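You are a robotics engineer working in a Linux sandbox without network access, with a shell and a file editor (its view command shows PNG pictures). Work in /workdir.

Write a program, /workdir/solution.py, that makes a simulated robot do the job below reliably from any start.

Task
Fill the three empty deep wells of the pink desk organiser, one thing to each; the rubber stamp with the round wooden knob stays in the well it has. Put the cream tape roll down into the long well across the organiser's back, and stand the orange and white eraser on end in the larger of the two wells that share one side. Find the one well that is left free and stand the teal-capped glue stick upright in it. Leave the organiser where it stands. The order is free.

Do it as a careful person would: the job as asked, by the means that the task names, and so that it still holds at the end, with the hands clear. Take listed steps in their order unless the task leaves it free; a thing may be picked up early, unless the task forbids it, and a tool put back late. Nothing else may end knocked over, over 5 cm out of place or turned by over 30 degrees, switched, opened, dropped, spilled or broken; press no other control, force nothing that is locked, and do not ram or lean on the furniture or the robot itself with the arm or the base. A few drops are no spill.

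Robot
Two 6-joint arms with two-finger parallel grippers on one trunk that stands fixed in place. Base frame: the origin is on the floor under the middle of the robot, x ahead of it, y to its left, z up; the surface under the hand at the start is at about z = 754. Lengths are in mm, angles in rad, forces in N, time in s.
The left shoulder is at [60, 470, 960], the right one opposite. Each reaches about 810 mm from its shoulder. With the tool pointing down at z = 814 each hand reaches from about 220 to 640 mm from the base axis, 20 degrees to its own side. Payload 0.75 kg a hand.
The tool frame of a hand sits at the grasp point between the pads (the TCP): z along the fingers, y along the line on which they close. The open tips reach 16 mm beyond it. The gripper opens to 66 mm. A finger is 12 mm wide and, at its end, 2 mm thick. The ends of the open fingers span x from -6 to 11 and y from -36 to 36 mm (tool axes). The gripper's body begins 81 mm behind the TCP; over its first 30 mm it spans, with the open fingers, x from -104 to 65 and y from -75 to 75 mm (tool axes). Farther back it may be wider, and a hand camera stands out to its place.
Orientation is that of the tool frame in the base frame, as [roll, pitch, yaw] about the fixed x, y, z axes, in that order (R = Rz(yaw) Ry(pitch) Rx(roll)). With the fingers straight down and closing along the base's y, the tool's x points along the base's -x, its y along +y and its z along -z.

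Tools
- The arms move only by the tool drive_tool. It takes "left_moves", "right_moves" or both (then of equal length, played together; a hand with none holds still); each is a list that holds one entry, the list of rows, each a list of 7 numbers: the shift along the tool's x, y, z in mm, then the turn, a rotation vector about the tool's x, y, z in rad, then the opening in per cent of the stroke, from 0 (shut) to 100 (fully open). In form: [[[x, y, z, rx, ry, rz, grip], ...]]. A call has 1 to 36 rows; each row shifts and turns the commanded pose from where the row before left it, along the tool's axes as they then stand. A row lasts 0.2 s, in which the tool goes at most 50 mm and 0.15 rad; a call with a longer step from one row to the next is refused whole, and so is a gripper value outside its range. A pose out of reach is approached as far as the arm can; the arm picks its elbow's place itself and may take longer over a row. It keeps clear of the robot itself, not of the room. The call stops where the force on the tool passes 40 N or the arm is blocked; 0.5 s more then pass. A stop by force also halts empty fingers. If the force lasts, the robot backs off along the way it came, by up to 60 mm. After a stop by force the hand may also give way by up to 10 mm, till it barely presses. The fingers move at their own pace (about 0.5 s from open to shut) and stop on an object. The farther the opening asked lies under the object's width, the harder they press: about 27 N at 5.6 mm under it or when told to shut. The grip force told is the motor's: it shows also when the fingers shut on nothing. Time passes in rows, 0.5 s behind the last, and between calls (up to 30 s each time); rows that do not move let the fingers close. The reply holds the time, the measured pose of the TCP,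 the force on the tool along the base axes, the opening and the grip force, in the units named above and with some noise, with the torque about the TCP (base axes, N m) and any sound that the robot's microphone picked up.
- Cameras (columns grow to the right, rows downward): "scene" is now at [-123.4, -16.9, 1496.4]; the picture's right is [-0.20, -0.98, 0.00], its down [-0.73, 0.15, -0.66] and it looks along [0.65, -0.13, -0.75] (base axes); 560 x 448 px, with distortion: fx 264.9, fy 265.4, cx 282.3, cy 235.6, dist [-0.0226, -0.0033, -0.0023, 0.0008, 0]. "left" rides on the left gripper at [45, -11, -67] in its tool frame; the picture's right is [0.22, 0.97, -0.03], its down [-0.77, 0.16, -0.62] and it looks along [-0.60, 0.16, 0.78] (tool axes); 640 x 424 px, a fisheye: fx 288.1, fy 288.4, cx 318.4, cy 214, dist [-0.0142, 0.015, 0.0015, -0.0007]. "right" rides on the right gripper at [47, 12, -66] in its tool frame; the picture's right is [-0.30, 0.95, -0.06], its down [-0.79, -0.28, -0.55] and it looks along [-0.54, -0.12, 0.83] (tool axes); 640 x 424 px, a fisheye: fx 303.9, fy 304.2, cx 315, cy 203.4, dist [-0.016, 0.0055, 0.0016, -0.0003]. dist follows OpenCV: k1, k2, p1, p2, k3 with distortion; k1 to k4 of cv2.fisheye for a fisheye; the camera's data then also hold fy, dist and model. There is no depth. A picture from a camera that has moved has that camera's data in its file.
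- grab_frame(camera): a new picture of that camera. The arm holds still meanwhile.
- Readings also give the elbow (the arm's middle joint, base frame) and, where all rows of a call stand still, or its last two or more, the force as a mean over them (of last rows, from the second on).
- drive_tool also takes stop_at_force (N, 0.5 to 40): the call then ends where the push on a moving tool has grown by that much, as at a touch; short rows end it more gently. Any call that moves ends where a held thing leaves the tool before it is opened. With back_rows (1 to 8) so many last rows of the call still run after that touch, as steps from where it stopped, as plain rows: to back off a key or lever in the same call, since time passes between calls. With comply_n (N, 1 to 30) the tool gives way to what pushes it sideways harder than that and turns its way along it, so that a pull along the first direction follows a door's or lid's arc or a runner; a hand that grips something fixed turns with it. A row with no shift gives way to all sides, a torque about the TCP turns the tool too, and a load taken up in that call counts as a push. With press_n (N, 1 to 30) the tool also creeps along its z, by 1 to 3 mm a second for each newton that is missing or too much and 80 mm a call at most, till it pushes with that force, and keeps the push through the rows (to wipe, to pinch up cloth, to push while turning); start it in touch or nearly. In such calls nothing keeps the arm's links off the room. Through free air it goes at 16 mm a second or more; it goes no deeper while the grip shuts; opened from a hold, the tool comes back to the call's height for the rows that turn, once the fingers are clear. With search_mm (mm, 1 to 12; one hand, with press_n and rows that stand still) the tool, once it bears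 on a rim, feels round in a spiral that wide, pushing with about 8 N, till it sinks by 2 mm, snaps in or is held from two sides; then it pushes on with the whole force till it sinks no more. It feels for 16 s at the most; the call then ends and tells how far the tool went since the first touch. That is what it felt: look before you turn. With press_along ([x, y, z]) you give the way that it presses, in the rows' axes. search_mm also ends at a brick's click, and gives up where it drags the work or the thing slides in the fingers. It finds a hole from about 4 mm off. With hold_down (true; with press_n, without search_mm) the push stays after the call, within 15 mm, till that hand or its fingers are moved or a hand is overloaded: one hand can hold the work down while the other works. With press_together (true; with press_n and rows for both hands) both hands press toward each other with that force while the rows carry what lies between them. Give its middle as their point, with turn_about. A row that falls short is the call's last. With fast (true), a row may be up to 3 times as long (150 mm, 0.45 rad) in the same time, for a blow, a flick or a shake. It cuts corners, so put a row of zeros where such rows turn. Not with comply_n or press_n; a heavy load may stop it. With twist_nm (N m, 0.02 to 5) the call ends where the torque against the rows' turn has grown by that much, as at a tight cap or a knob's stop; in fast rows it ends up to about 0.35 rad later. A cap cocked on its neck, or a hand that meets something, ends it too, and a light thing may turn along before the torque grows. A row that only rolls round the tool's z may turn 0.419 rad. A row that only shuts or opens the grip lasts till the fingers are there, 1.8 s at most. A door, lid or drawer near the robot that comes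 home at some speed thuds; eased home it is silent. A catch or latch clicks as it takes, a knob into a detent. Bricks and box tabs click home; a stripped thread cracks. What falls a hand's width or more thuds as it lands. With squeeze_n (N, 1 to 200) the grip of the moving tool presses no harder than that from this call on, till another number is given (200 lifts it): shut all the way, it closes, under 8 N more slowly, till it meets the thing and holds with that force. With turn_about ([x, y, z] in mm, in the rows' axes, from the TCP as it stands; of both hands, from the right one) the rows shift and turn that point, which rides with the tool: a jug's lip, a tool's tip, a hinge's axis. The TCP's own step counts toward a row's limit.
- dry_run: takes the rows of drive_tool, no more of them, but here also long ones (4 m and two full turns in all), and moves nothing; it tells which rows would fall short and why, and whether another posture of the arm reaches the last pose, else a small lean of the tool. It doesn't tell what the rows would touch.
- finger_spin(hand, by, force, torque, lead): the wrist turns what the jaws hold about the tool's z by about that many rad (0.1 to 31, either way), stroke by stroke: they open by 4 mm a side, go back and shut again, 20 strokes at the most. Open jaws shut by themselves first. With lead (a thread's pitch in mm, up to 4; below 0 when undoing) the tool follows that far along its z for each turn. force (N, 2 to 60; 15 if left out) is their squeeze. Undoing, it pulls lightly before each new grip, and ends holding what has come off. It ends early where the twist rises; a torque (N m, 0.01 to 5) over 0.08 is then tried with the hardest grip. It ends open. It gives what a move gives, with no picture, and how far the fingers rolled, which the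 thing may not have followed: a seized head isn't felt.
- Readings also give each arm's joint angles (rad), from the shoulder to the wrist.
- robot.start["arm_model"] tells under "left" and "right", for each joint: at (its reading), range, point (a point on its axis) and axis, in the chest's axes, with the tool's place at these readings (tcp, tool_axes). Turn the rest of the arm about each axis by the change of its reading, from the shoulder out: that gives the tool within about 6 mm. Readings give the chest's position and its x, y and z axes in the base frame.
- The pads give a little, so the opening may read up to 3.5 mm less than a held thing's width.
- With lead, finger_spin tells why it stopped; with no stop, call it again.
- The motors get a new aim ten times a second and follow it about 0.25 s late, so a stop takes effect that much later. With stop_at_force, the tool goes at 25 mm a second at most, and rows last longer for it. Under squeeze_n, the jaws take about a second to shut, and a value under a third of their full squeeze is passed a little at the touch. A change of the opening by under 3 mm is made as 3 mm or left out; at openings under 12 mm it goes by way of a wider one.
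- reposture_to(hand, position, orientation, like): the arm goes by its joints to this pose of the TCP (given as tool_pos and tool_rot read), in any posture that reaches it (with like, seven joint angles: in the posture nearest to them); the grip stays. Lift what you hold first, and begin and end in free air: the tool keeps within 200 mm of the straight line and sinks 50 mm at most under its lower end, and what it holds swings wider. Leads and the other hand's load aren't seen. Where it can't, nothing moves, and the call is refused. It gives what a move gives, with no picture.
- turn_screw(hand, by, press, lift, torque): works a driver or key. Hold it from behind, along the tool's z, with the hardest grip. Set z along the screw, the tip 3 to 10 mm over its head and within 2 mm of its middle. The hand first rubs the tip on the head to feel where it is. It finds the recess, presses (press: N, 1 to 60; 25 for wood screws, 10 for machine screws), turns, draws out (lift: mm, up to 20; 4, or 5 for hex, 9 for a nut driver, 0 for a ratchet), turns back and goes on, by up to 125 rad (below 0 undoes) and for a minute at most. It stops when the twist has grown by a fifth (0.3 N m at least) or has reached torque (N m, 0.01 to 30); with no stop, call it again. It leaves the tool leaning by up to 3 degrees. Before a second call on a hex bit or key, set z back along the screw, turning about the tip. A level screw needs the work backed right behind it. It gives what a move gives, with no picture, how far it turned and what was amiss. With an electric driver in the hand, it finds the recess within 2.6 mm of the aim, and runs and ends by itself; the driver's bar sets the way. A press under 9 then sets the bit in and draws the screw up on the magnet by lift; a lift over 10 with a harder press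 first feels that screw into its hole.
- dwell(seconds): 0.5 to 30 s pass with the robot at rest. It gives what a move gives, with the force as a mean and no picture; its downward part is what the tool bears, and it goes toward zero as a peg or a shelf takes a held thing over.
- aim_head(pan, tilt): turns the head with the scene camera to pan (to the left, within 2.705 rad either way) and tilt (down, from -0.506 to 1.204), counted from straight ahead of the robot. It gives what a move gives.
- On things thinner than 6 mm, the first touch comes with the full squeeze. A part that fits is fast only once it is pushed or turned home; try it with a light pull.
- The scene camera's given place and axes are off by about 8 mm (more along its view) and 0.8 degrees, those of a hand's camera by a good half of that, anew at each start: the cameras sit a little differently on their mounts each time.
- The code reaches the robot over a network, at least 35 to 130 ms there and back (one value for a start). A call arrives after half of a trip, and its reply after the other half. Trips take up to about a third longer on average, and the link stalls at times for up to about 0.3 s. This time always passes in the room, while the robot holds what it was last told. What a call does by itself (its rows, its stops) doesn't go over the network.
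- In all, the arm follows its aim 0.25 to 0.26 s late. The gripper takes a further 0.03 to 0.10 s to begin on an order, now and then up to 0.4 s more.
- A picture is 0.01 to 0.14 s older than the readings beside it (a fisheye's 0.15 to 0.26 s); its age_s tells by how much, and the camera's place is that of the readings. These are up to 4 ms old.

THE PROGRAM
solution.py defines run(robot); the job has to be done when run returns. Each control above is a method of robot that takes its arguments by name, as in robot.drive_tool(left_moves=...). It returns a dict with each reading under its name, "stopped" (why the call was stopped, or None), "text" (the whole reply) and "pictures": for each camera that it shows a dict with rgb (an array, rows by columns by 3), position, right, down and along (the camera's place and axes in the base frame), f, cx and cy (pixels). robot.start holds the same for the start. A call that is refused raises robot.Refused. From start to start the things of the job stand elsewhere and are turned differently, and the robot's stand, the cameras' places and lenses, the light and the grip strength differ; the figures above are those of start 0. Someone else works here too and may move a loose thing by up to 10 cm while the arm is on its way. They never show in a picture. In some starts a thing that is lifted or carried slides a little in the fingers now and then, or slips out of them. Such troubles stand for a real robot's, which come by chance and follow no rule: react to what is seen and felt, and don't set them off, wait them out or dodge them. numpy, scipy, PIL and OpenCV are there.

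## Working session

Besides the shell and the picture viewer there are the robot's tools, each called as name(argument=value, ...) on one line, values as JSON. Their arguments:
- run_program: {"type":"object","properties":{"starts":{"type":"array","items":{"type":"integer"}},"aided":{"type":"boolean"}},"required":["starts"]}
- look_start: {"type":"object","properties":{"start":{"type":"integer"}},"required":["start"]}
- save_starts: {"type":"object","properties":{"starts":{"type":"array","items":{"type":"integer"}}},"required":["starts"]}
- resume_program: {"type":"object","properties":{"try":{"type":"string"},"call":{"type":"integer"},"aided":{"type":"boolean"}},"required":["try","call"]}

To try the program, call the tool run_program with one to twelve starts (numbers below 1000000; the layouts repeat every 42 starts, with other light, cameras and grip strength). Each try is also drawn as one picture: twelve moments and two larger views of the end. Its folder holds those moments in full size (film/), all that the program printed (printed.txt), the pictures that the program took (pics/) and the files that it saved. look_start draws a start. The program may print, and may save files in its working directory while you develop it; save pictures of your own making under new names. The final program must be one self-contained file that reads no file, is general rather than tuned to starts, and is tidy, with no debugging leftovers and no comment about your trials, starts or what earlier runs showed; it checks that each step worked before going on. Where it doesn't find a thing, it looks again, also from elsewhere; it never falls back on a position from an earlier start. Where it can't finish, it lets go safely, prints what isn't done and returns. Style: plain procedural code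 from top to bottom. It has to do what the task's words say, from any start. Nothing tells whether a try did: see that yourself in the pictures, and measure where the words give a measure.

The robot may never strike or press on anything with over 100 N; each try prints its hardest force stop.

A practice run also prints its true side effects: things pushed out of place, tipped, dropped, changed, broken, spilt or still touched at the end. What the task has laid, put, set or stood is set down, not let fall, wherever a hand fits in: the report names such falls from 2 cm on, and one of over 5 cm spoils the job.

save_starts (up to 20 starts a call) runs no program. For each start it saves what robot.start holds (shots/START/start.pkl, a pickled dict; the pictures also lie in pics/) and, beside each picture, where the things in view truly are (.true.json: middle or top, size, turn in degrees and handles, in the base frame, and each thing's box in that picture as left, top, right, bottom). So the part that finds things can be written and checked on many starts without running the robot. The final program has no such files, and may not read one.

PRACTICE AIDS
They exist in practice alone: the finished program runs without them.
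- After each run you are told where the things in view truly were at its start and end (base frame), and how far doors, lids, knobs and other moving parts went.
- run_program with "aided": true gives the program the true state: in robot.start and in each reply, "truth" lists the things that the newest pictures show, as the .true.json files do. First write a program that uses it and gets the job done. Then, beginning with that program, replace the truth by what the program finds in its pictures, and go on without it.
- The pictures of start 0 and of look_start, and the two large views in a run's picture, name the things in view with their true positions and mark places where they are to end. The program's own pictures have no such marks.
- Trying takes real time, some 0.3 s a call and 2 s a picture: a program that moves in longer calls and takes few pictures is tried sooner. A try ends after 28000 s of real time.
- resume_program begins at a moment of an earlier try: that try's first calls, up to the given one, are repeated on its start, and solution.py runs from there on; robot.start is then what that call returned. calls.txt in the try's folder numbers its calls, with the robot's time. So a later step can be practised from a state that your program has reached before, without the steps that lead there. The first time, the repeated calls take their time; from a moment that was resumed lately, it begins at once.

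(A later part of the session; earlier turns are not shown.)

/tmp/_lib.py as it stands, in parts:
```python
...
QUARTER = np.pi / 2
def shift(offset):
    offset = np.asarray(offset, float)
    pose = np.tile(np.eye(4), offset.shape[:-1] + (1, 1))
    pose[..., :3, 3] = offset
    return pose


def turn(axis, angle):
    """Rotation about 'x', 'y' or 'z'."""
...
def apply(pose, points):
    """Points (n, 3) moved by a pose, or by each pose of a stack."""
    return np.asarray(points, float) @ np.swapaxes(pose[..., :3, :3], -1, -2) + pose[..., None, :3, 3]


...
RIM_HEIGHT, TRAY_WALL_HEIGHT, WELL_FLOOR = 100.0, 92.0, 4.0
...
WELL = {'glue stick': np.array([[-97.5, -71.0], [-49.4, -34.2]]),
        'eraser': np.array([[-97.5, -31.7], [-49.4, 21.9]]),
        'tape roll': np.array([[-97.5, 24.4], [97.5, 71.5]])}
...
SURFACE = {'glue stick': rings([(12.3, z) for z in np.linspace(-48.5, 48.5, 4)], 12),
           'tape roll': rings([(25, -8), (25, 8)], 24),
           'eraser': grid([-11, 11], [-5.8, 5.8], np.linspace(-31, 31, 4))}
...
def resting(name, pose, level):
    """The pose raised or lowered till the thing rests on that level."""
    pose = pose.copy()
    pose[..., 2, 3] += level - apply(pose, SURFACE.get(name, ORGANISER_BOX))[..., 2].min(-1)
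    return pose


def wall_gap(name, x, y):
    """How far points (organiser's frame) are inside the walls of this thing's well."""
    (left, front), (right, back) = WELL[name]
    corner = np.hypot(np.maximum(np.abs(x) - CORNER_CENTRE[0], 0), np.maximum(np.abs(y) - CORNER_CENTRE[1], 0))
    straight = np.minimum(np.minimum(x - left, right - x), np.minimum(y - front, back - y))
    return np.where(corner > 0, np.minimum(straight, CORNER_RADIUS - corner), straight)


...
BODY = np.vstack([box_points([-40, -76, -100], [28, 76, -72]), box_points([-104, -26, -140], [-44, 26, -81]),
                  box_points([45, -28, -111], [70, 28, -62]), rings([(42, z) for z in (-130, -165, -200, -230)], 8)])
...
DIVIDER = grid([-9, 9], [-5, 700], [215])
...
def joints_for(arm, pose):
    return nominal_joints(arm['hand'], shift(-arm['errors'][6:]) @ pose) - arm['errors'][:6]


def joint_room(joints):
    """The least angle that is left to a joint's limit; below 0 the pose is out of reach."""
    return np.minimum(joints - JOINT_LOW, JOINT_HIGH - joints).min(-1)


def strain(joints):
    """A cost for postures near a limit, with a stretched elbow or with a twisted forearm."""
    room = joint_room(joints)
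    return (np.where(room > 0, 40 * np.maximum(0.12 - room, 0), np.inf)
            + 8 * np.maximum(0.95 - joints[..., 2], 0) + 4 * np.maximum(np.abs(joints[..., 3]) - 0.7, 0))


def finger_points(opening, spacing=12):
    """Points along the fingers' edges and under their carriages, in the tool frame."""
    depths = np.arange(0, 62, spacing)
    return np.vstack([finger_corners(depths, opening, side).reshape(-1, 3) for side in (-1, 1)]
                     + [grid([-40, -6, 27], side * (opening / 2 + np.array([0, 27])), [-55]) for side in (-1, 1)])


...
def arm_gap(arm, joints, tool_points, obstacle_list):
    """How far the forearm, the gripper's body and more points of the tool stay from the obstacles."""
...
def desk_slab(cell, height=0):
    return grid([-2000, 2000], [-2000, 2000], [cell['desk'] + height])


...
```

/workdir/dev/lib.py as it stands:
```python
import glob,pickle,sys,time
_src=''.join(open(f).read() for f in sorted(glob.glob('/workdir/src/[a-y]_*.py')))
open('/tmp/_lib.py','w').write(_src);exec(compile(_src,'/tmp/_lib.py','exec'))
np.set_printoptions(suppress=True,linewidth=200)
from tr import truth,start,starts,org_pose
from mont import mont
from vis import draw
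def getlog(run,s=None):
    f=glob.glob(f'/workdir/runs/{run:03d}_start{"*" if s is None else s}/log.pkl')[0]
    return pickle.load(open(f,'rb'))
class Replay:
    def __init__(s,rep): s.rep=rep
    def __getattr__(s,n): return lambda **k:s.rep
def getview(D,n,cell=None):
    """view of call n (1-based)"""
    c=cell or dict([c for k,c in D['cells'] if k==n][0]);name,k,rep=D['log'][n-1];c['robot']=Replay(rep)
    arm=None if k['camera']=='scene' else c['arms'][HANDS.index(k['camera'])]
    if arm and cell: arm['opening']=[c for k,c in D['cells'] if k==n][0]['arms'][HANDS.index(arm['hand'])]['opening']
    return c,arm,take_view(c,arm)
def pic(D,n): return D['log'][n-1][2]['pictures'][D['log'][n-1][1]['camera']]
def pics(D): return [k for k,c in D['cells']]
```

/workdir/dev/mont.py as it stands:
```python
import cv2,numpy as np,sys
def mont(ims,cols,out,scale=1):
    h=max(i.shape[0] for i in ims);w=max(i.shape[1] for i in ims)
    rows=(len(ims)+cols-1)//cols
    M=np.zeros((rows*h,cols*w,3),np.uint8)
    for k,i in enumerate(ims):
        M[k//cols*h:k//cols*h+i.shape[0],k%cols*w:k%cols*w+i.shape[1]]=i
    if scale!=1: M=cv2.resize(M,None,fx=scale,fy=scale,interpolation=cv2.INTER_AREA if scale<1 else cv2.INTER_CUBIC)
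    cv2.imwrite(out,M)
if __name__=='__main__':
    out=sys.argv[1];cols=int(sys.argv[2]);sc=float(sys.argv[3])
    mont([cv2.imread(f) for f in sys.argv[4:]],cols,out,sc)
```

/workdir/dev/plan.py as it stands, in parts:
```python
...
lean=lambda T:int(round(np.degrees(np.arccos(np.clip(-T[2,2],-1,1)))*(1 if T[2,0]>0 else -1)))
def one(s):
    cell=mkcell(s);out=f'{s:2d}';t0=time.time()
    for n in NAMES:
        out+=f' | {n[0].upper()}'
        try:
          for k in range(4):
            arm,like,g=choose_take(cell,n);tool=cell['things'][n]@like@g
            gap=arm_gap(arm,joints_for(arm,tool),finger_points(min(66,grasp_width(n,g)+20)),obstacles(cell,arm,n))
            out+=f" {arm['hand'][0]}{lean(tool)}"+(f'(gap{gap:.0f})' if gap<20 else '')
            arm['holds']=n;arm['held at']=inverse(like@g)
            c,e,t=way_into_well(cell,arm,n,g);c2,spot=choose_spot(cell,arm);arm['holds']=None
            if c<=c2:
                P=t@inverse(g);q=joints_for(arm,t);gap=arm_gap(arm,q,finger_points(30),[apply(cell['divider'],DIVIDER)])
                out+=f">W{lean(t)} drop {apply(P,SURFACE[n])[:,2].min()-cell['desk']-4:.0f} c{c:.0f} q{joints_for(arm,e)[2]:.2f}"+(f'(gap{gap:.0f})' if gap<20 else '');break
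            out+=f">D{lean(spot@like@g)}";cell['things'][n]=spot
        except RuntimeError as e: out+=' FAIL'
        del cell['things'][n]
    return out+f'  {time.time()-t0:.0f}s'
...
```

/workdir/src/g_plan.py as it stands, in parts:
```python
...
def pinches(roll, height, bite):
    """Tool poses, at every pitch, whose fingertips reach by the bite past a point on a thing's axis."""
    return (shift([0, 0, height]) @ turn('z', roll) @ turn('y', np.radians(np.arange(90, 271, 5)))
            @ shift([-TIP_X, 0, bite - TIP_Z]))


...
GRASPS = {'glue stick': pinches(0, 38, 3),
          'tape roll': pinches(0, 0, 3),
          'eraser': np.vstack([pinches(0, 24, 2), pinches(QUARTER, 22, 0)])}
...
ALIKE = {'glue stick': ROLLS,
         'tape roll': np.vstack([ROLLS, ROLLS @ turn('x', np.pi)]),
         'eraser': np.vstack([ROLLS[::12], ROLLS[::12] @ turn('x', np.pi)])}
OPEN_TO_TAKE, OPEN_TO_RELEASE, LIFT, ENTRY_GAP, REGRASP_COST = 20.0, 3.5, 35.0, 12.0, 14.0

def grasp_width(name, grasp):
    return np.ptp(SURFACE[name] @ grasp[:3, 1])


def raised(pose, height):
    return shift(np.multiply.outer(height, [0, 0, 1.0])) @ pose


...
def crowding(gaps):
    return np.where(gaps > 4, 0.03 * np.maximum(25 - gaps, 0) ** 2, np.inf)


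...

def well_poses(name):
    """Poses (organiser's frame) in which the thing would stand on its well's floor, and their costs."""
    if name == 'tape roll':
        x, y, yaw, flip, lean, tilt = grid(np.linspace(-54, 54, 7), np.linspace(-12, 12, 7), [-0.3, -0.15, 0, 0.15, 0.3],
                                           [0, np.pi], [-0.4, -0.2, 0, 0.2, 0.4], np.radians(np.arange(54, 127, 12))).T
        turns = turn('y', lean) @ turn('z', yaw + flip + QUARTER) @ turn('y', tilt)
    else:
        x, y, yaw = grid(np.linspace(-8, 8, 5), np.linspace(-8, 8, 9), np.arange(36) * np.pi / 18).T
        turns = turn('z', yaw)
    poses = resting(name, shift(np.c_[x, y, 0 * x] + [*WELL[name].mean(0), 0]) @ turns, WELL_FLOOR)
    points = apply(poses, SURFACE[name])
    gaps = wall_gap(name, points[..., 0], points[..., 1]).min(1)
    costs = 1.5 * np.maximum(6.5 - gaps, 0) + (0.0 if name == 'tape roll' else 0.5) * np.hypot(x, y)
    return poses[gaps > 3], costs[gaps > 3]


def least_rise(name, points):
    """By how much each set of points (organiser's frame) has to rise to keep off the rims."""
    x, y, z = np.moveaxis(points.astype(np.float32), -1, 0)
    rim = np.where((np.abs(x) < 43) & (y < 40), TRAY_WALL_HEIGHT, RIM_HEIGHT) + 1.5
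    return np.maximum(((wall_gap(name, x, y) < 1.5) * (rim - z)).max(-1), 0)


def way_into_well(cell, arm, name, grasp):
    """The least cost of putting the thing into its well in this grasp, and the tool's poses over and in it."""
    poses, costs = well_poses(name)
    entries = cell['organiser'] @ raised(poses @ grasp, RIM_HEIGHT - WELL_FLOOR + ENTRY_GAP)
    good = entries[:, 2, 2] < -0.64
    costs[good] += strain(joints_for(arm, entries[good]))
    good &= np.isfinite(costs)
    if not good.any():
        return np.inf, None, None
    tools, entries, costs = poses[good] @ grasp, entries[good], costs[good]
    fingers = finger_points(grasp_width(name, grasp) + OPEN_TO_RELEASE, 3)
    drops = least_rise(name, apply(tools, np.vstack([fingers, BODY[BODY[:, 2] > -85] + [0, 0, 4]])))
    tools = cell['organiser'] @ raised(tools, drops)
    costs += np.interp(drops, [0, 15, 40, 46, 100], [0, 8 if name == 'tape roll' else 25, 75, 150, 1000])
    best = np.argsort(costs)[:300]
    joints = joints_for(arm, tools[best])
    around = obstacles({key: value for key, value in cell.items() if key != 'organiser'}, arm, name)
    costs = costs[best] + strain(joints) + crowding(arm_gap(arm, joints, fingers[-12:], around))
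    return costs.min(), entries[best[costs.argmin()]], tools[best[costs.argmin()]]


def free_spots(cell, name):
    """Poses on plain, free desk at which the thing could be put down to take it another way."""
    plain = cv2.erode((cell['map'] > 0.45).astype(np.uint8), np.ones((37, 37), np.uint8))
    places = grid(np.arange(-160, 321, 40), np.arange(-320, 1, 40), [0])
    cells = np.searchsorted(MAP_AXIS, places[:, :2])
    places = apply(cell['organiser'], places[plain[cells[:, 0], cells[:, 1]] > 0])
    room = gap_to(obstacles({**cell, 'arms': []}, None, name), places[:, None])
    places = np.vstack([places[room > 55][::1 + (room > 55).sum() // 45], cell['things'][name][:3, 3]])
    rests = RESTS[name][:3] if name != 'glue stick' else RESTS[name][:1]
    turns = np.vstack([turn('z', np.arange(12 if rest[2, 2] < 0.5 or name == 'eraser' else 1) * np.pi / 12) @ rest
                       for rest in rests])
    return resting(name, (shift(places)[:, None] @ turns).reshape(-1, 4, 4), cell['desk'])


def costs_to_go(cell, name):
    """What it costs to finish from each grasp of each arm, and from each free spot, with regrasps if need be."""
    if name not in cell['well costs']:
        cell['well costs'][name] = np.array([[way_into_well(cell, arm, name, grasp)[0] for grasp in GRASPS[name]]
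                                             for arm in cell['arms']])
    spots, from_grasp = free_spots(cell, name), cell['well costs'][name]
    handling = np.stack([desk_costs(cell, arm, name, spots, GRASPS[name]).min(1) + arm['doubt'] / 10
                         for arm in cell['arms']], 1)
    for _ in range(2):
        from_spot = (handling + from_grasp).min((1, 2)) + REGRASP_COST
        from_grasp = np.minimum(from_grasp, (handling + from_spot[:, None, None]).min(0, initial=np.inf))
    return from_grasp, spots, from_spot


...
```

```bash
cd /workdir && cat runs/010_start1/debug.txt | cut -c1-170
```

```text
[4] seen glue stick [327.3 278.9 802.5] up [-0. -0.  1.] yaw -0 vs truth  0.4s
[4] seen tape roll [345.1  72.4 762. ] up [-0. -0.  1.] yaw 0 vs truth  0.4s
[4] seen eraser [446.6 -56.7 759.8] up [0. 1. 0.] yaw -5 vs truth  0.4s
[4] divider [-182.8  -48. ] -3.0
[21] calibrated left calls 17 res mm [0.4 0.7 0.4 0.7 1.  0.9 0.3] mrad [3.6 5.3 1.6 6.  4.5 5.3 1.8] err [ -0.    3.2  -5.4   6.  -16.1 -13.2  -0.   -0.    0. ] mount [ 
[21] divider [-182.3  -46.8] -5.0
[25] divider [-183.3  -48.9] -3.5
[25] seen glue stick [326.1 286.2 803.3] up [-0. -0.  1.] yaw -0 vs truth [1.  3.2 0.5] 0.3s
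[25] seen tape roll [343.9  80.  762.8] up [-0. -0.  1.] yaw 0 vs truth [-13.2   7.    0. ] 0.3s
[25] seen eraser [445.4 -49.  760.6] up [0. 1. 0.] yaw -4 vs truth [-2.7  0.9 -0.2] 0.3s
[25] seen glue stick [324.1 283.8 803.3] up [ 0. -0.  1.] yaw -0 vs truth [-1.   0.8  0.5] 0.3s
[25] seen tape roll [357.1  74.1 762.8] up [ 0. -0.  1.] yaw 0 vs truth [-0.1  1.1  0. ] 0.3s
[25] seen eraser [449.4 -47.2 760.6] up [0. 1. 0.] yaw -1 vs truth [ 1.3  2.8 -0.2] 0.3s
[25] seen glue stick [324.6 283.9 803.3] up [ 0. -0.  1.] yaw -0 vs truth [-0.5  0.9  0.5] 0.3s
[25] seen tape roll [358.   74.3 762.8] up [0. 0. 1.] yaw -0 vs truth [ 0.9  1.3 -0. ] 0.3s
[25] seen eraser [449.5 -47.8 760.6] up [0. 1. 0.] yaw -1 vs truth [ 1.4  2.1 -0.2] 0.3s
[25] plan take glue stick left lean 0 0.6s
[27] seen glue stick [324.3 283.7 803.3] up [-0. -0.  1.] yaw 0 vs truth [-0.8  0.6  0.5] 0.0s
[27] plan take glue stick left lean 0 0.3s
[28] opening 43.8 -> 44.0 0.0 []
[32] seen glue stick [324.4 283.7 803.3] up [-0. -0.  1.] yaw 0 vs truth [-0.7  0.7  0.5] 0.0s
[33] glide left calls 1 err [0.2 0.7 0.9] [-4.1 -3.1  2.9] F [1.9, -1.9, 6.9] z 119.5
[36] glide left calls 3 err [ 0.   0.2 -0.4] [3.1 0.5 3.6] F [-9.3, 5.4, 1.7] z 99.5
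[37] seen glue stick [324.3 283.6 803.3] up [0. 0. 1.] yaw 0 vs truth [-0.8  0.6  0.5] 0.0s
[38] opening 0.0 -> 23.7 23.3 []
[39] in hand [0.  0.3] deg 0.0 cost 0.24 open 23.7
[40] glide left calls 1 err [-1.4  0.1 -0.8] [ 1.8  0.5 -4.4] F [0.3, 0.5, -10.5] z 134.1
[41] in hand [ 0.7 -0.6] deg -1.0 cost 0.13 open 23.7
[41] way in cost 0 lean 0 drop 0 at [-73.4 -52.6  52.5] 0.0s
[41] way in cost 0 lean 0 drop 0 at [-73.4 -52.6  52.5] 0.0s
[47] in hand [ 0.6 -0.4] deg -0.5 cost 0.30 open 23.7
[52] glide left calls 5 err [-0.3 -0.  -0.4] [ 7.1  6.8 -0.1] F [6.6, -4.0, -6.9] z 113.1
[55] glide left calls 3 err [1.1 0.6 0.4] [-6.8  1.1 -5.3] F [2.3, -0.7, 6.2] z 103.1
[57] opening 27.6 -> 27.7 0.2 []
[59] glide left calls 1 err [-1.3 -1.2 -0.1] [ 2.6 -5.4  1.6] F [0.9, 1.5, -9.5] z 211.1
[61] opening 66.0 -> 65.7 0.1 []
[63] plan take tape roll left lean 35 3.8s
[65] seen tape roll [356.9  73.1 762.8] up [ 0. -0.  1.] yaw -0 vs truth [-0.3  0.   0. ] 0.0s
[65] plan take tape roll left lean 35 0.8s
[66] opening 70.0 -> 65.7 0.0 []
[69] seen tape roll [357.   72.8 762.8] up [-0. -0.  1.] yaw -0 vs truth [-0.1 -0.2  0. ] 0.0s
[71] glide left calls 2 err [ 0.9  0.7 -0.5] [-7.   1.2 -0.3] F [1.3, -4.9, 4.4] z 33.1
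[73] glide left calls 2 err [-0.5 -0.  -0.2] [ 6.4  2.1 -2.3] F [-1.1, -6.7, 8.0] z 16.7
[74] seen tape roll [356.8  72.5 762.8] up [-0.  0.  1.] yaw 0 vs truth [-0.3 -0.5  0. ] 0.1s
[75] opening 0.0 -> 49.0 22.8 []
[76] in hand [-0.1  0.2] deg -0.2 cost 0.61 open 49.0
[77] glide left calls 1 err [-0.7  1.  -3.4] [ 5.8  1.2 -1.4] F [-1.4, 2.1, -9.2] z 51.5
[78] in hand [-0.3  0.4] deg -2.0 cost 0.60 open 49.0
[78] no way in
[81] in hand [ 0.3 -0. ] deg -0.5 cost 0.08 open 49.0
[84] glide left calls 3 err [-0.8  0.2  0. ] [ 4.4 -7.3  3.5] F [-6.7, 11.8, 3.5] z 41.2
[89] glide left calls 5 err [ 0.6 -0.5  1.3] [ 6.3 -2.6 -6.1] F [0.2, -4.6, 17.5] z 35.2
[90] opening 53.6 -> 54.0 0.0 []
[91] opening 70.1 -> 65.9 0.1 []
[93] glide left calls 2 err [ 0.4 -0.4  0.1] [ 1.1  2.9 10.7] F [0.5, 0.8, -7.9] z 70.4
[93] plan take tape roll left lean 10 0.8s
[95] seen tape roll [291.4 251.6 779.8] up [-0.  1.  0.] yaw 179 vs truth [-0.7 -0.5  0. ] 0.0s
[95] plan take tape roll left lean 10 0.7s
[96] opening 70.0 -> 65.9 0.0 []
[100] seen tape roll [291.  251.8 779.8] up [-0.  1.  0.] yaw -1 vs truth [-1.1 -0.3  0. ] 0.1s
[101] glide left calls 1 err [ 0.1  0.8 -1.5] [ 1.4  2.  -0.7] F [1.9, -2.4, 7.3] z 56.9
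[102] glide left calls 1 err [ 0.2 -0.9 -0.3] [ 3.3  2.1 -1. ] F [1.7, -3.4, 5.6] z 37.2
[103] seen tape roll [291.7 251.5 779.8] up [0. 1. 0.] yaw -179 vs truth [-0.4 -0.5  0. ] 0.1s
[104] opening 0.0 -> 48.7 23.5 []
[105] in hand [-1.   0.1] deg 0.3 cost 0.61 open 48.7
[106] glide left calls 1 err [0.3 0.8 2.3] [ 0.  -5.1 -0.5] F [0.2, -0.1, -10.8] z 71.9
[107] in hand [-0.6 -0.3] deg -0.2 cost 0.60 open 48.7
[107] way in cost 18 lean -2 drop 18 at [-36.   48.   48.5] 0.1s
[107] way in cost 18 lean -2 drop 18 at [-36.   48.   48.5] 0.1s
[111] in hand [-1.5 -2.7] deg -7.6 cost 0.75 open 48.7
[118] glide left calls 7 err [ 0.4 -0.6 -1.9] [ 1.4 18.1  7.9] F [-2.4, 0.3, 5.1] z 71.5
[121] glide left calls 3 err [-0.4  0.8 -0.8] [ 1.7 -7.9 -6.1] F [-21.8, 12.1, 2.1] z 61.5
[123] opening 54.0 -> 53.8 0.0 []
[125] glide left calls 1 err [ 0.  -1.4 -2.8] [-0.3 -6.   0.2] F [-2.1, 0.6, -7.8] z 151.1
[127] opening 66.0 -> 65.7 0.1 []
[129] plan take eraser right lean 30 2.1s
[146] calibrated right calls 17 res mm [2.1 0.8 0.5 2.1 0.2 1.  0.4] mrad [9.1 6.1 5.8 7.8 1.6 5.1 3.7] err [ 12.9   7.7   2.1 -77.1   9.7  42.7  -0.5   1.3   0.2] mount 
[148] seen eraser [442.4 -55.6 760.5] up [0. 1. 0.] yaw -1 vs truth [-4.2  1.2 -0.2] 0.1s
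[148] plan take eraser right lean 30 1.8s
[149] opening 42.0 -> 42.0 0.1 []
[152] seen eraser [507.  -62.7 760.5] up [-0.  1.  0.] yaw 1 vs truth [-4.6  1.1 -0.2] 0.1s
[152] plan take eraser right lean 30 1.7s
[154] seen eraser [507.4 -63.2 760.5] up [0. 1. 0.] yaw 1 vs truth [-4.2  0.6 -0.2] 0.0s
[154] plan take eraser right lean 30 1.7s
[155] opening 42.0 -> 42.0 0.1 []
[158] seen eraser [507.  -63.2 760.5] up [0. 1. 0.] yaw 1 vs truth [-4.6  0.6 -0.2] 0.1s
[159] glide right calls 1 err [-0.9 -0.8 -0.1] [-0.3 -0.2 -2.2] F [-14.9, -10.6, 4.5] z 35.3
[161] glide right calls 2 err [0.3 0.8 0.6] [2.8 1.2 3.5] F [-9.5, -6.6, 5.3] z 18.0
[162] seen eraser [506.9 -62.9 760.5] up [0. 1. 0.] yaw 1 vs truth [-4.7  0.8 -0.2] 0.1s
[163] opening 0.0 -> 21.0 23.4 []
[164] in hand [ 0.1 -1.2] deg 0.0 cost 0.15 open 21.0
[166] glide right calls 2 err [0.5 1.  2.1] [-1.9  2.2 -8.3] F [3.1, 2.7, -8.4] z 53.6
[167] in hand [ 0.2 -1.4] deg -0.0 cost 0.13 open 21.0
[167] no way in
[171] in hand [ 0.2 -1.3] deg 0.3 cost 0.03 open 21.0
[174] glide right calls 3 err [-0.4 -0.4  0.3] [-6.7  3.6 -3.4] F [-14.2, -11.3, 4.6] z 69.4
[181] glide right calls 7 err [0.6 0.9 2.1] [ 0.8 -7.  -7.6] F [-4.0, -3.8, 15.5] z 63.4
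[182] opening 25.6 -> 26.0 0.1 []
[183] opening 42.1 -> 42.0 0.0 []
[185] glide right calls 2 err [0.4 1.1 4.2] [ 7.8 -5.4  7.5] F [20.0, 14.5, -8.6] z 95.9
[185] plan take eraser right lean -5 1.7s
[187] seen eraser [296.  -37.6 785.7] up [ 0. -0.  1.] yaw -125 vs truth [-3.6  3.2  0. ] 0.1s
[187] plan take eraser right lean 30 1.7s
[188] opening 42.0 -> 42.0 0.1 []
[192] seen eraser [296.1 -37.4 785.7] up [-0. -0.  1.] yaw 55 vs truth [-3.5  3.3  0. ] 0.1s
[193] glide right calls 1 err [ 1.8 -0.1 -0.2] [-0.2 -1.6 -2. ] F [3.3, 2.2, 5.4] z 82.5
[194] glide right calls 1 err [ 0.2 -0.3 -0.7] [ 0.   0.1 -5.5] F [4.1, 1.6, 6.1] z 65.2
[195] not seen eraser
[197] glide right calls 2 err [ 0.  -0.2  3. ] [-0.7 -2.5  7.9] F [2.3, 3.6, -7.3] z 110.5
[199] seen eraser [317.8 -45.2 760.5] up [0. 1. 0.] yaw 69 vs truth [ 18.2  -4.4 -25.2] 0.3s
[199] plan take eraser right lean -40 1.8s
[201] not seen eraser
[203] not seen eraser
[205] seen eraser [297.2 -38.4 785.7] up [ 0. -0.  1.] yaw -124 vs truth [-2.4  2.4  0. ] 0.2s
[205] plan take eraser left lean 0 1.7s
[207] seen eraser [296.3 -37.5 785.7] up [-0.  0.  1.] yaw -126 vs truth [-3.3  3.3  0. ] 0.0s
[207] plan take eraser left lean 0 1.7s
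[208] opening 31.6 -> 31.6 0.0 []
[211] seen eraser [297.  -37.2 785.7] up [-0. -0.  1.] yaw -127 vs truth [-2.6  3.6  0. ] 0.2s
[215] glide left calls 4 err [-0.4 -0.5  1. ] [13.9 -0.4  7.7] F [9.8, -21.2, -4.4] z 89.0
[219] glide left calls 4 err [-0.5  1.1 -0.5] [ -6.1   3.9 -10.7] F [2.3, -3.6, -4.5] z 69.0
[220] seen eraser [296.7 -36.5 785.7] up [-0. -0.  1.] yaw -127 vs truth [-2.9  4.2  0. ] 0.2s
[221] opening 0.0 -> 10.6 22.5 []
[222] in hand [ 2.4 -1. ] deg -9.1 cost 0.38 open 10.6
[224] glide left calls 2 err [ 0.4 -0.6  1.1] [-3.   0.1  0.5] F [1.5, -4.8, -5.6] z 103.5
[225] in hand [ 1.9 -0.8] deg -6.8 cost 0.34 open 10.6
[225] way in cost 15 lean 0 drop 9 at [-73.4  -4.9  44.2] 0.0s
[225] way in cost 15 lean 0 drop 9 at [-73.4  -4.9  44.2] 0.0s
[231] in hand [ 0.8 -0.4] deg -1.0 cost 0.26 open 10.6
[233] glide left calls 2 err [ 0.7 -0.2 -0.6] [-3.9 -3.7  1.3] F [1.7, -0.5, 5.6] z 91.7
[237] glide left calls 4 err [-0.4  0.2 -0.1] [-2.7  4.3 -0.8] F [11.7, -6.6, -5.6] z 81.7
[239] opening 15.6 -> 15.5 0.1 []
[241] glide left calls 1 err [-2.3  1.8 -1.7] [11.5  4.8  0.5] F [-0.5, 0.6, -9.1] z 180.5
[243] opening 66.0 -> 65.7 0.1 []
[246] cpu 40.773453362
```

View /workdir/runs/010_start1/film.png

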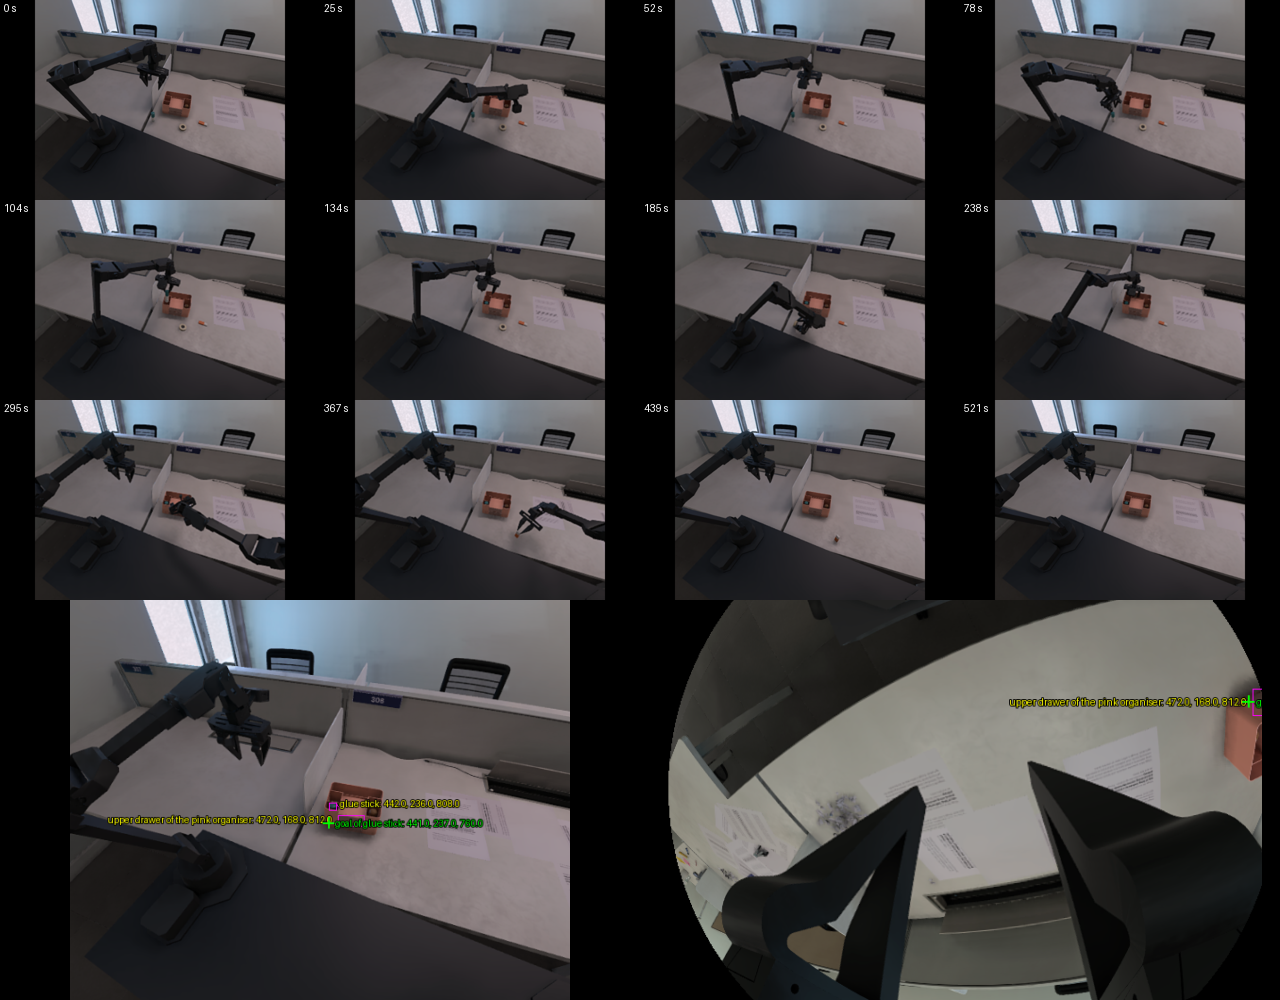

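```bash
cd /workdir && grep -v "glide\|^\[25\]\|^\[4\]" runs/010_start0/debug.txt | cut -c1-150 | head -120; cd dev; cat > show.py <<'EOF'
from lib import *
r,s=sys.argv[1].split(':');D=getlog(int(r),s);ims=[]
cols=int(sys.argv[2]);sc=float(sys.argv[3])
for n in map(int,sys.argv[4:]):
    im=pic(D,n)['rgb'][...,::-1].copy();cv2.putText(im,str(n),(10,40),0,1.2,(0,255,255),2);ims.append(im)
mont(ims,cols,'/tmp/m.png',sc)
EOF
python3 show.py 10:1 4 0.6 41 47 56 63 78 107 111 122 129 167 195 199 225 238 240 245
```

```text
[20] calibrated left calls 16 res mm [0.8 0.4 0.9 0.9 0.6 0.4 0.6] mrad [2.9 2.1 9.4 8.1 6.  4.9 4. ] err [  0.    2.2 -13.2  73.4  -6.2  32.    0.   
[20] divider [-228.6  -90.7] 4.5
[24] divider [-230.6  -79.2] 3.5
[24] seen glue stick [440.2  51.1 802.6] up [ 0. -0.  1.] yaw 0 vs truth [-0.8 -0.2  0.5] 0.2s
[24] seen tape roll [278.6  93.2 762.1] up [ 0. -0.  1.] yaw 0 vs truth [-2.4  1.9  0. ] 0.2s
[24] seen eraser [ 433.6 -158.4  759.9] up [0. 1. 0.] yaw -30 vs truth [-2.4 -1.7 -0.2] 0.2s
[24] seen glue stick [439.7  56.  802.6] up [ 0. -0.  1.] yaw -0 vs truth [-1.3  4.7  0.5] 0.5s
[24] not seen tape roll
[24] seen eraser [ 429.4 -150.8  759.9] up [-0.  1.  0.] yaw -28 vs truth [-6.5  5.9 -0.2] 0.5s
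[24] seen glue stick [440.6  54.4 802.6] up [-0.  0.  1.] yaw -0 vs truth [-0.4  3.1  0.5] 0.3s
[24] not seen tape roll
[24] seen eraser [ 430.4 -153.5  759.9] up [-0.  1.  0.] yaw -28 vs truth [-5.6  3.2 -0.2] 0.3s
[24] plan take glue stick left lean -10 0.7s
[26] seen glue stick [440.8  54.5 802.6] up [-0. -0.  1.] yaw 0 vs truth [-0.2  3.2  0.5] 0.0s
[26] plan take glue stick left lean -10 0.4s
[27] opening 44.6 -> 45.0 0.0 []
[31] seen glue stick [441.7  54.5 802.6] up [ 0. -0.  1.] yaw -0 vs truth [0.7 3.2 0.5] 0.0s
[36] seen glue stick [441.6  54.6 802.6] up [ 0. -0.  1.] yaw 0 vs truth [0.7 3.3 0.5] 0.0s
[37] opening 0.0 -> 23.7 27.3 []
[38] in hand [-0.7  0.6] deg 1.4 cost 0.17 open 23.7
[41] in hand [-0.6  0.8] deg 1.1 cost 0.20 open 23.7
[41] way in cost 3 lean -10 drop 1 at [-73.4 -52.6  53. ] 0.0s
[41] way in cost 3 lean -10 drop 1 at [-73.4 -52.6  53. ] 0.0s
[44] in hand [-1.3  1.6] deg 0.7 cost 0.51 open 23.7
[53] opening 28.4 -> 29.1 0.0 []
[58] opening 66.0 -> 66.0 0.0 []
[60] plan take tape roll left lean 35 3.9s
[62] seen tape roll [282.6  98.6 762.1] up [-0.  0.  1.] yaw -0 vs truth [ 1.6  7.3 -0. ] 0.0s
[62] plan take tape roll left lean 35 0.9s
[63] opening 70.0 -> 66.0 0.0 []
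[66] seen tape roll [283.4  99.1 762.1] up [0. 0. 1.] yaw 0 vs truth [2.4 7.8 0. ] 0.1s
[72] seen tape roll [283.5  98.9 762.1] up [ 0. -0.  1.] yaw 0 vs truth [2.6 7.5 0. ] 0.1s
[73] opening 0.0 -> 48.9 27.1 []
[74] in hand [-0.4  1.1] deg 0.9 cost 0.08 open 48.9
[76] in hand [-0.4  1. ] deg -0.8 cost 0.08 open 48.9
[76] no way in
[78] in hand [-0.5  1.3] deg -1.0 cost 0.13 open 48.9
[84] opening 53.5 -> 53.7 0.0 []
[85] opening 70.0 -> 65.7 0.0 []
[86] plan take tape roll left lean 0 0.9s
[88] seen tape roll [339.  227.8 779.1] up [0. 1. 0.] yaw 179 vs truth [ 4.   5.5 -0. ] 0.0s
[88] plan take tape roll left lean 0 0.9s
[89] opening 70.0 -> 65.7 0.0 []
[91] seen tape roll [340.4 227.4 779.1] up [0. 1. 0.] yaw 179 vs truth [5.4 5.1 0. ] 0.1s
[96] seen tape roll [340.2 227.3 779.1] up [0. 1. 0.] yaw 179 vs truth [ 5.2  5.  -0. ] 0.1s
[97] opening 0.0 -> 48.6 27.3 []
[98] in hand [-0.   0.1] deg -0.1 cost 0.30 open 48.6
[100] in hand [-0.   0.2] deg -0.0 cost 0.18 open 48.6
[100] no way in
[102] in hand [0.  0.1] deg -0.1 cost 0.19 open 48.6
[110] opening 53.7 -> 53.7 0.0 []
[111] opening 70.2 -> 65.7 0.1 []
[112] plan take tape roll left lean 0 0.8s
[114] seen tape roll [342.  226.4 779.1] up [-0.  1.  0.] yaw 179 vs truth [4.  5.1 0. ] 0.1s
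[114] plan take tape roll left lean 0 0.9s
[115] opening 70.0 -> 65.7 0.1 []
[118] seen tape roll [342.5 226.7 779.1] up [-0.  1.  0.] yaw 179 vs truth [4.5 5.4 0. ] 0.1s
[121] seen tape roll [342.4 226.6 779.1] up [0. 1. 0.] yaw 179 vs truth [ 4.4  5.2 -0. ] 0.1s
[122] opening 0.0 -> 48.6 26.8 []
[123] in hand [-0.1  0.5] deg 0.0 cost 0.33 open 48.6
[125] in hand [0.  0.5] deg 0.1 cost 0.19 open 48.6
[125] no way in
[127] in hand [0.  0.5] deg 0.1 cost 0.21 open 48.6
[133] opening 53.5 -> 53.7 0.0 []
[134] opening 70.0 -> 65.7 0.1 []
[135] plan take tape roll left lean 0 0.9s
[137] seen tape roll [347.9 227.1 779.1] up [-0.  1.  0.] yaw -0 vs truth [4.9 4.8 0. ] 0.1s
[137] plan take tape roll left lean 0 0.9s
[138] opening 70.0 -> 65.7 0.0 []
[140] seen tape roll [347.4 227.8 779.1] up [-0.  1. -0.] yaw -1 vs truth [4.5 5.5 0. ] 0.1s
[146] seen tape roll [348.1 227.5 779.1] up [-0.  1.  0.] yaw -1 vs truth [5.1 5.2 0. ] 0.1s
[147] opening 0.0 -> 48.6 27.0 []
[148] in hand [-0.4  0.6] deg -0.0 cost 0.35 open 48.6
[150] in hand [-0.3  0.5] deg 0.1 cost 0.22 open 48.6
[150] no way in
[152] in hand [-0.3  0.6] deg 0.1 cost 0.22 open 48.6
[157] opening 53.6 -> 53.7 0.0 []
[158] opening 70.1 -> 65.7 0.0 []
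[159] plan take eraser right lean 0 2.0s
[176] calibrated right calls 17 res mm [1.8 1.5 1.6 1.6 0.9 0.8 1.5] mrad [ 5.5  8.7 11.2 13.6  3.3  3.   7. ] err [  12.5   -2.6   15.5 -122.9   23.3
[178] seen eraser [ 436.6 -153.   759.7] up [-0.  1.  0.] yaw -28 vs truth [-5.9  3.9 -0.2] 0.2s
[178] plan take eraser right lean 10 1.8s
[179] opening 42.0 -> 42.0 0.0 []
[182] seen eraser [ 436.1 -153.5  759.7] up [-0.  1.  0.] yaw -28 vs truth [-6.5  3.4 -0.2] 0.1s
[187] seen eraser [ 436.1 -153.2  759.7] up [0. 1. 0.] yaw -28 vs truth [-6.5  3.7 -0.2] 0.1s
[188] opening 0.0 -> 21.0 27.1 []
[189] in hand [ 1.1 -1.7] deg 1.4 cost 0.18 open 21.0
[191] in hand [ 1.1 -1.6] deg 1.4 cost 0.18 open 21.0
[191] no way in
[196] in hand [ 1.  -1.4] deg 0.8 cost 0.08 open 21.0
[211] opening 26.3 -> 26.4 1.2 []
[212] opening 42.8 -> 42.0 0.1 []
[214] plan take eraser right lean 10 1.7s
[216] seen eraser [371.3  62.8 759.7] up [-0.  1.  0.] yaw -45 vs truth [-0.3  6.7 -0.2] 0.3s
[216] plan take eraser right lean 10 1.6s
[217] opening 42.0 -> 42.3 0.1 []
[220] seen eraser [370.8  62.8 759.7] up [-0.  1.  0.] yaw -45 vs truth [-0.8  6.7 -0.2] 0.1s
[226] seen eraser [370.8  63.1 759.7] up [0. 1. 0.] yaw -45 vs truth [-0.8  7.  -0.2] 0.1s
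[227] opening 0.0 -> 21.0 27.4 []
[228] in hand [ 1.9 -3.2] deg -2.8 cost 0.34 open 21.0
[231] in hand [ 2.  -3.2] deg -2.0 cost 0.32 open 21.0
[231] no way in
[233] in hand [ 2.  -3.5] deg -1.7 cost 0.30 open 21.0
[239] opening 25.6 -> 26.1 0.1 []
[240] opening 42.1 -> 42.0 0.2 []
[242] plan take eraser right lean -40 1.7s
[244] seen eraser [400.  -62.4 759.7] up [-0.  1.  0.] yaw -121 vs truth [-2.6  6.6 -0.2] 0.5s
[244] plan take eraser right lean 35 1.8s
[245] opening 42.0 -> 42.0 0.0 []
[248] seen eraser [399.9 -62.7 759.7] up [0. 1. 0.] yaw -121 vs truth [-2.7  6.3 -0.2] 0.6s
[252] seen eraser [400.5 -63.1 759.7] up [-0.  1.  0.] yaw -121 vs truth [-2.   5.8 -0.2] 0.5s
[253] opening 0.0 -> 21.0 27.4 []
[254] in hand [ 0.8 -1.6] deg -1.0 cost 0.16 open 21.0
[257] in hand [ 0.8 -1.7] deg -1.0 cost 0.16 open 21.0
[257] no way in
[262] in hand [ 0.8 -1.4] deg -0.6 cost 0.14 open 21.0
[277] opening 25.8 -> 25.8 0.0 []
[278] opening 42.3 -> 42.0 0.0 []
[280] plan take eraser right lean 50 1.8s
[282] seen eraser [759.4  29.5 784.9] up [ 0. -0.  1.] yaw 147 vs truth [ 342.8 -102.6    0. ] 0.7s
```

View /tmp/m.png

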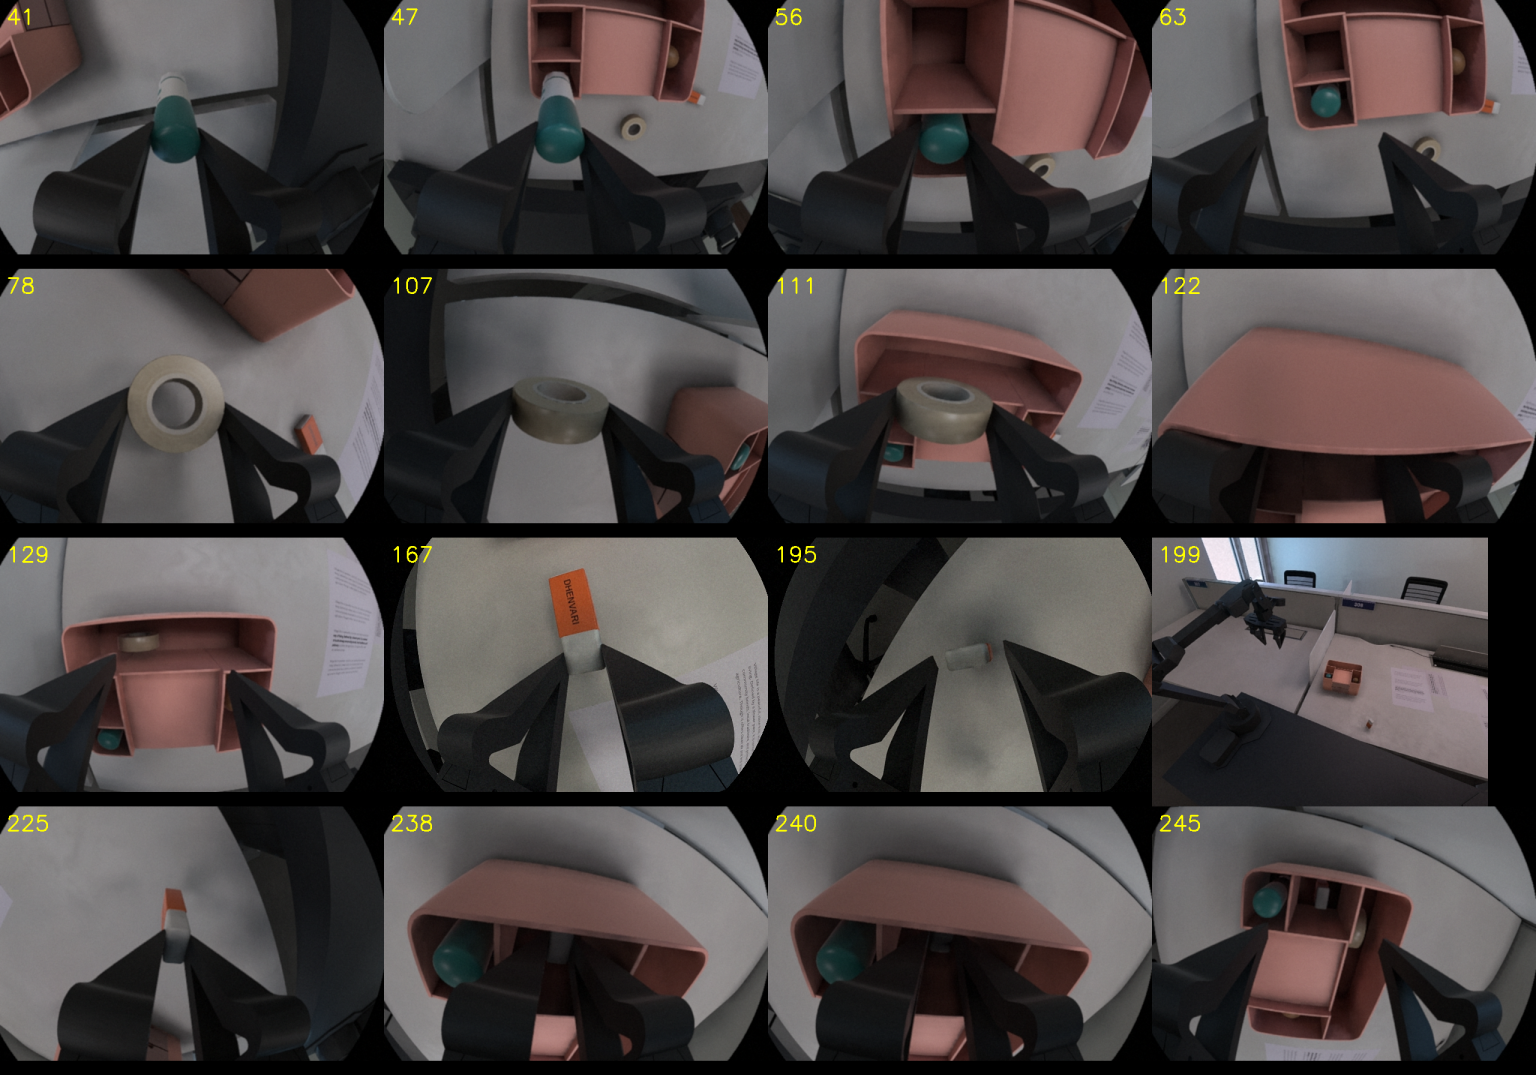

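```bash
cd /workdir && python3 - <<'EOF'
s=open('src/g_plan.py').read()
a=s.index("def well_poses(name):");b=s.index("def least_rise(")
s=s[:a]+s[b:]
a=s.index("def way_into_well(");b=s.index("def free_spots(")
s=s[:a]+'''def well_costs(cell, arm, name, grasp, choices):
    """The cost of each choice of a pose in the well, and the tool's lowest pose over it.

    A choice is a shift in x and y, a turn, a tilt, a spin and the number of a like turn. The
    fingers taper, so the rims may keep them from taking the thing all the way to the floor.
    """
    x, y, yaw, tilt, spin, like = choices.T
    poses = (shift(np.c_[x, y, 0 * x] + [*WELL[name].mean(0), 0]) @ turn('z', yaw) @ turn('x', tilt)
             @ STANDING[name] @ ALIKE[name][like.astype(int)] @ turn('z', spin))
    costs, tools = np.full(len(choices), np.inf), poses @ grasp
    good = np.flatnonzero(tools[:, 2, 2] < -0.5)
    poses = resting(name, poses[good], WELL_FLOOR)
    gaps = wall_gap(name, *apply(poses, SURFACE[name]).T[:2]).min(0)
    entries = joints_for(arm, cell['organiser'] @ raised(poses @ grasp, RIM_HEIGHT - WELL_FLOOR + ENTRY_GAP))
    kept = np.flatnonzero((gaps > 3) & (joint_room(entries) > 0))[:300]
    if not len(kept):
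        return costs, tools
    good, lowest = good[kept], poses[kept] @ grasp
    fingers = finger_points(grasp_width(name, grasp) + OPEN_TO_RELEASE, 3)
    drops = least_rise(name, apply(lowest, np.vstack([fingers, BODY[BODY[:, 2] > -115] + [0, 0, 4]])))
    tools[good] = cell['organiser'] @ raised(lowest, drops)
    joints = joints_for(arm, tools[good])
    around = [desk_slab(cell)] + [apply(cell[part], DIVIDER) for part in ('divider',) if part in cell]
    costs[good] = (np.interp(drops, [0, 15, 40, 46, 100], [0, 8 if name == 'tape roll' else 25, 75, 150, 1000])
                   + 1.5 * np.maximum(6.5 - gaps[kept], 0) + (name != 'tape roll') * 0.5 * np.hypot(x, y)[good]
                   + strain(entries[kept]) + strain(joints) + crowding(arm_gap(arm, joints, fingers[-12:], around)))
    return costs, tools


def way_into_well(cell, arm, name, grasp, rounds):
    """The least cost that a search finds for putting the thing into its well in this grasp, and the tool's pose."""
    chance, spread = np.random.default_rng(0), np.array([*WELL_SPREAD[name], 0])
    choices = chance.uniform(-spread, spread, (1200 * rounds, 6))
    choices[:, 5] = chance.integers(len(ALIKE[name]), size=len(choices))
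    for count in range(rounds):
        costs, tools = well_costs(cell, arm, name, grasp, choices)
        if not np.isfinite(costs.min()):
            break
        best = choices[np.argsort(costs)[:10]]
        choices = np.vstack([best, np.tile(best, (24, 1)) + chance.normal(0, spread / (4 + 2 * count), (240, 6))])
    return costs.min(), tools[costs.argmin()]


'''+s[b:]
s=s.replace("way_into_well(cell, arm, name, grasp)[0]","way_into_well(cell, arm, name, grasp, 4)[0]")
s=s.replace("'tape roll': pinches(0, 0, 3),","'tape roll': np.vstack([turn('x', QUARTER) @ pinches(0, 19, 3)[6:31:2], pinches(0, 0, 3)]),")
s=s.replace("OPEN_TO_TAKE, OPEN_TO_RELEASE","""STANDING = {'glue stick': np.eye(4), 'tape roll': turn('x', QUARTER), 'eraser': np.eye(4)}
WELL_SPREAD = {'glue stick': (8, 3, 0.3, 0, 0), 'tape roll': (70, 12, 0.35, 0.6, 0.4), 'eraser': (9, 11, QUARTER, 0, 0)}
OPEN_TO_TAKE, OPEN_TO_RELEASE""",1)
open('src/g_plan.py','w').write(s)
s=open('dev/plan.py').read()
s=s.replace("c,e,t=way_into_well(cell,arm,n,g)","c,t=way_into_well(cell,arm,n,g,10)").replace("joints_for(arm,e)[2]","q[2]").replace("""{arm['hand'][0]}{lean(tool)}\"""","""{arm['hand'][0]}{lean(tool)}w{grasp_width(n,g):.0f}\"""")
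open('dev/plan.py','w').write(s)
EOF
cd dev; OMP_NUM_THREADS=1 timeout 560 python3 plan.py 0 1 2 9 12 13 41 23 27 29 38 10
```

```text
 0 | G l-15w25>W-15 drop 0 c1 q1.19 | T l35w50>D-55 l0w16>W-36 drop 38 c78 q0.79 | E r0w22>D0 l-40w22>D50 l-15w12>W-15 drop 16 c29 q0.87  20s
 1 | G l-5w25>W-5 drop 0 c1 q1.68 | T l35w50>D-55 l-15w50>W-4 drop 16 c12 q0.97 | E r30w22>D-60 l0w12>W0 drop 6 c9 q1.44  19s
 2 | G l-20w25>W-20 drop 0 c1 q1.23 | T r35w50>D-55 r5w16>W-36 drop 36 c70 q0.76 | E r30w22>D-60 l-20w12>W-20 drop 17 c32 q0.91  17s
 9 | G l-20w25>W-20 drop 0 c3 q0.98 | T l35w50>D-55 l-5w16>W-36 drop 37 c74 q0.75 | E r30w22>D-60 l-25w12>W-25 drop 14 c28 q0.91  10s
12 | G l-20w25>W-20 drop 0 c2 q1.10 | T r35w50>D-55 r-5w16>W-42 drop 49 c213 q0.66 | E r-40w22>D50 l-25w12>W-25 drop 19 c37 q0.86  13s
13 | G l-20w25>W-20 drop 0 c1 q1.12 | T l35w50>D-55 l-5w16>W-36 drop 36 c70 q0.77 | E r-40w22>D50 l-20w12>W-20 drop 12 c26 q0.85  11s
41 | G l-25w25>W-25 drop 1 c4 q1.01 | T r35w50>D-55 r5w16>W-38 drop 39 c84 q0.72 | E r-10w22>D-10 r35w22>D-55 l-35w12>W-35 drop 24 c46 q0.85  18s
23 | G l30w25(gap17)>W30 drop 6 c10 q1.11 | T r35w50>D-55 r0w16>W-32 drop 33 c60 q0.80 | E FAIL  17s
27 | G l-40w25>W-40 drop 7 c15 q0.85 | T r35w50>D-55 r5w16>W-29 drop 32 c56 q0.88 | E r-35w22>D55 r-40w12>W-40 drop 28 c59 q0.77  15s
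29 | G l35w25>W35 drop 9 c17 q1.48(gap19) | T l35w50>D-55 l-35w50>W-26 drop 38 c82 q0.74(gap16) | E r-40w22>D50 l30w12>W30 drop 30 c64 q0.82(gap16)  15s
38 | G l25w25>W25 drop 11 c21 q1.18 | T l-45w50>D45 r0w16>W-30 drop 36 c68 q0.86 | E r-40w22(gap15)>D50 l-15w12>W-15 drop 18 c42 q0.95(gap9)  15s
10 | G l-25w25>W-25 drop 1 c5 q0.96 | T r35w50>D-55 r5w16>W-36 drop 38 c78 q0.77 | E r30w22>D-60 l-30w12>W-30 drop 17 c37 q0.80  13s
```

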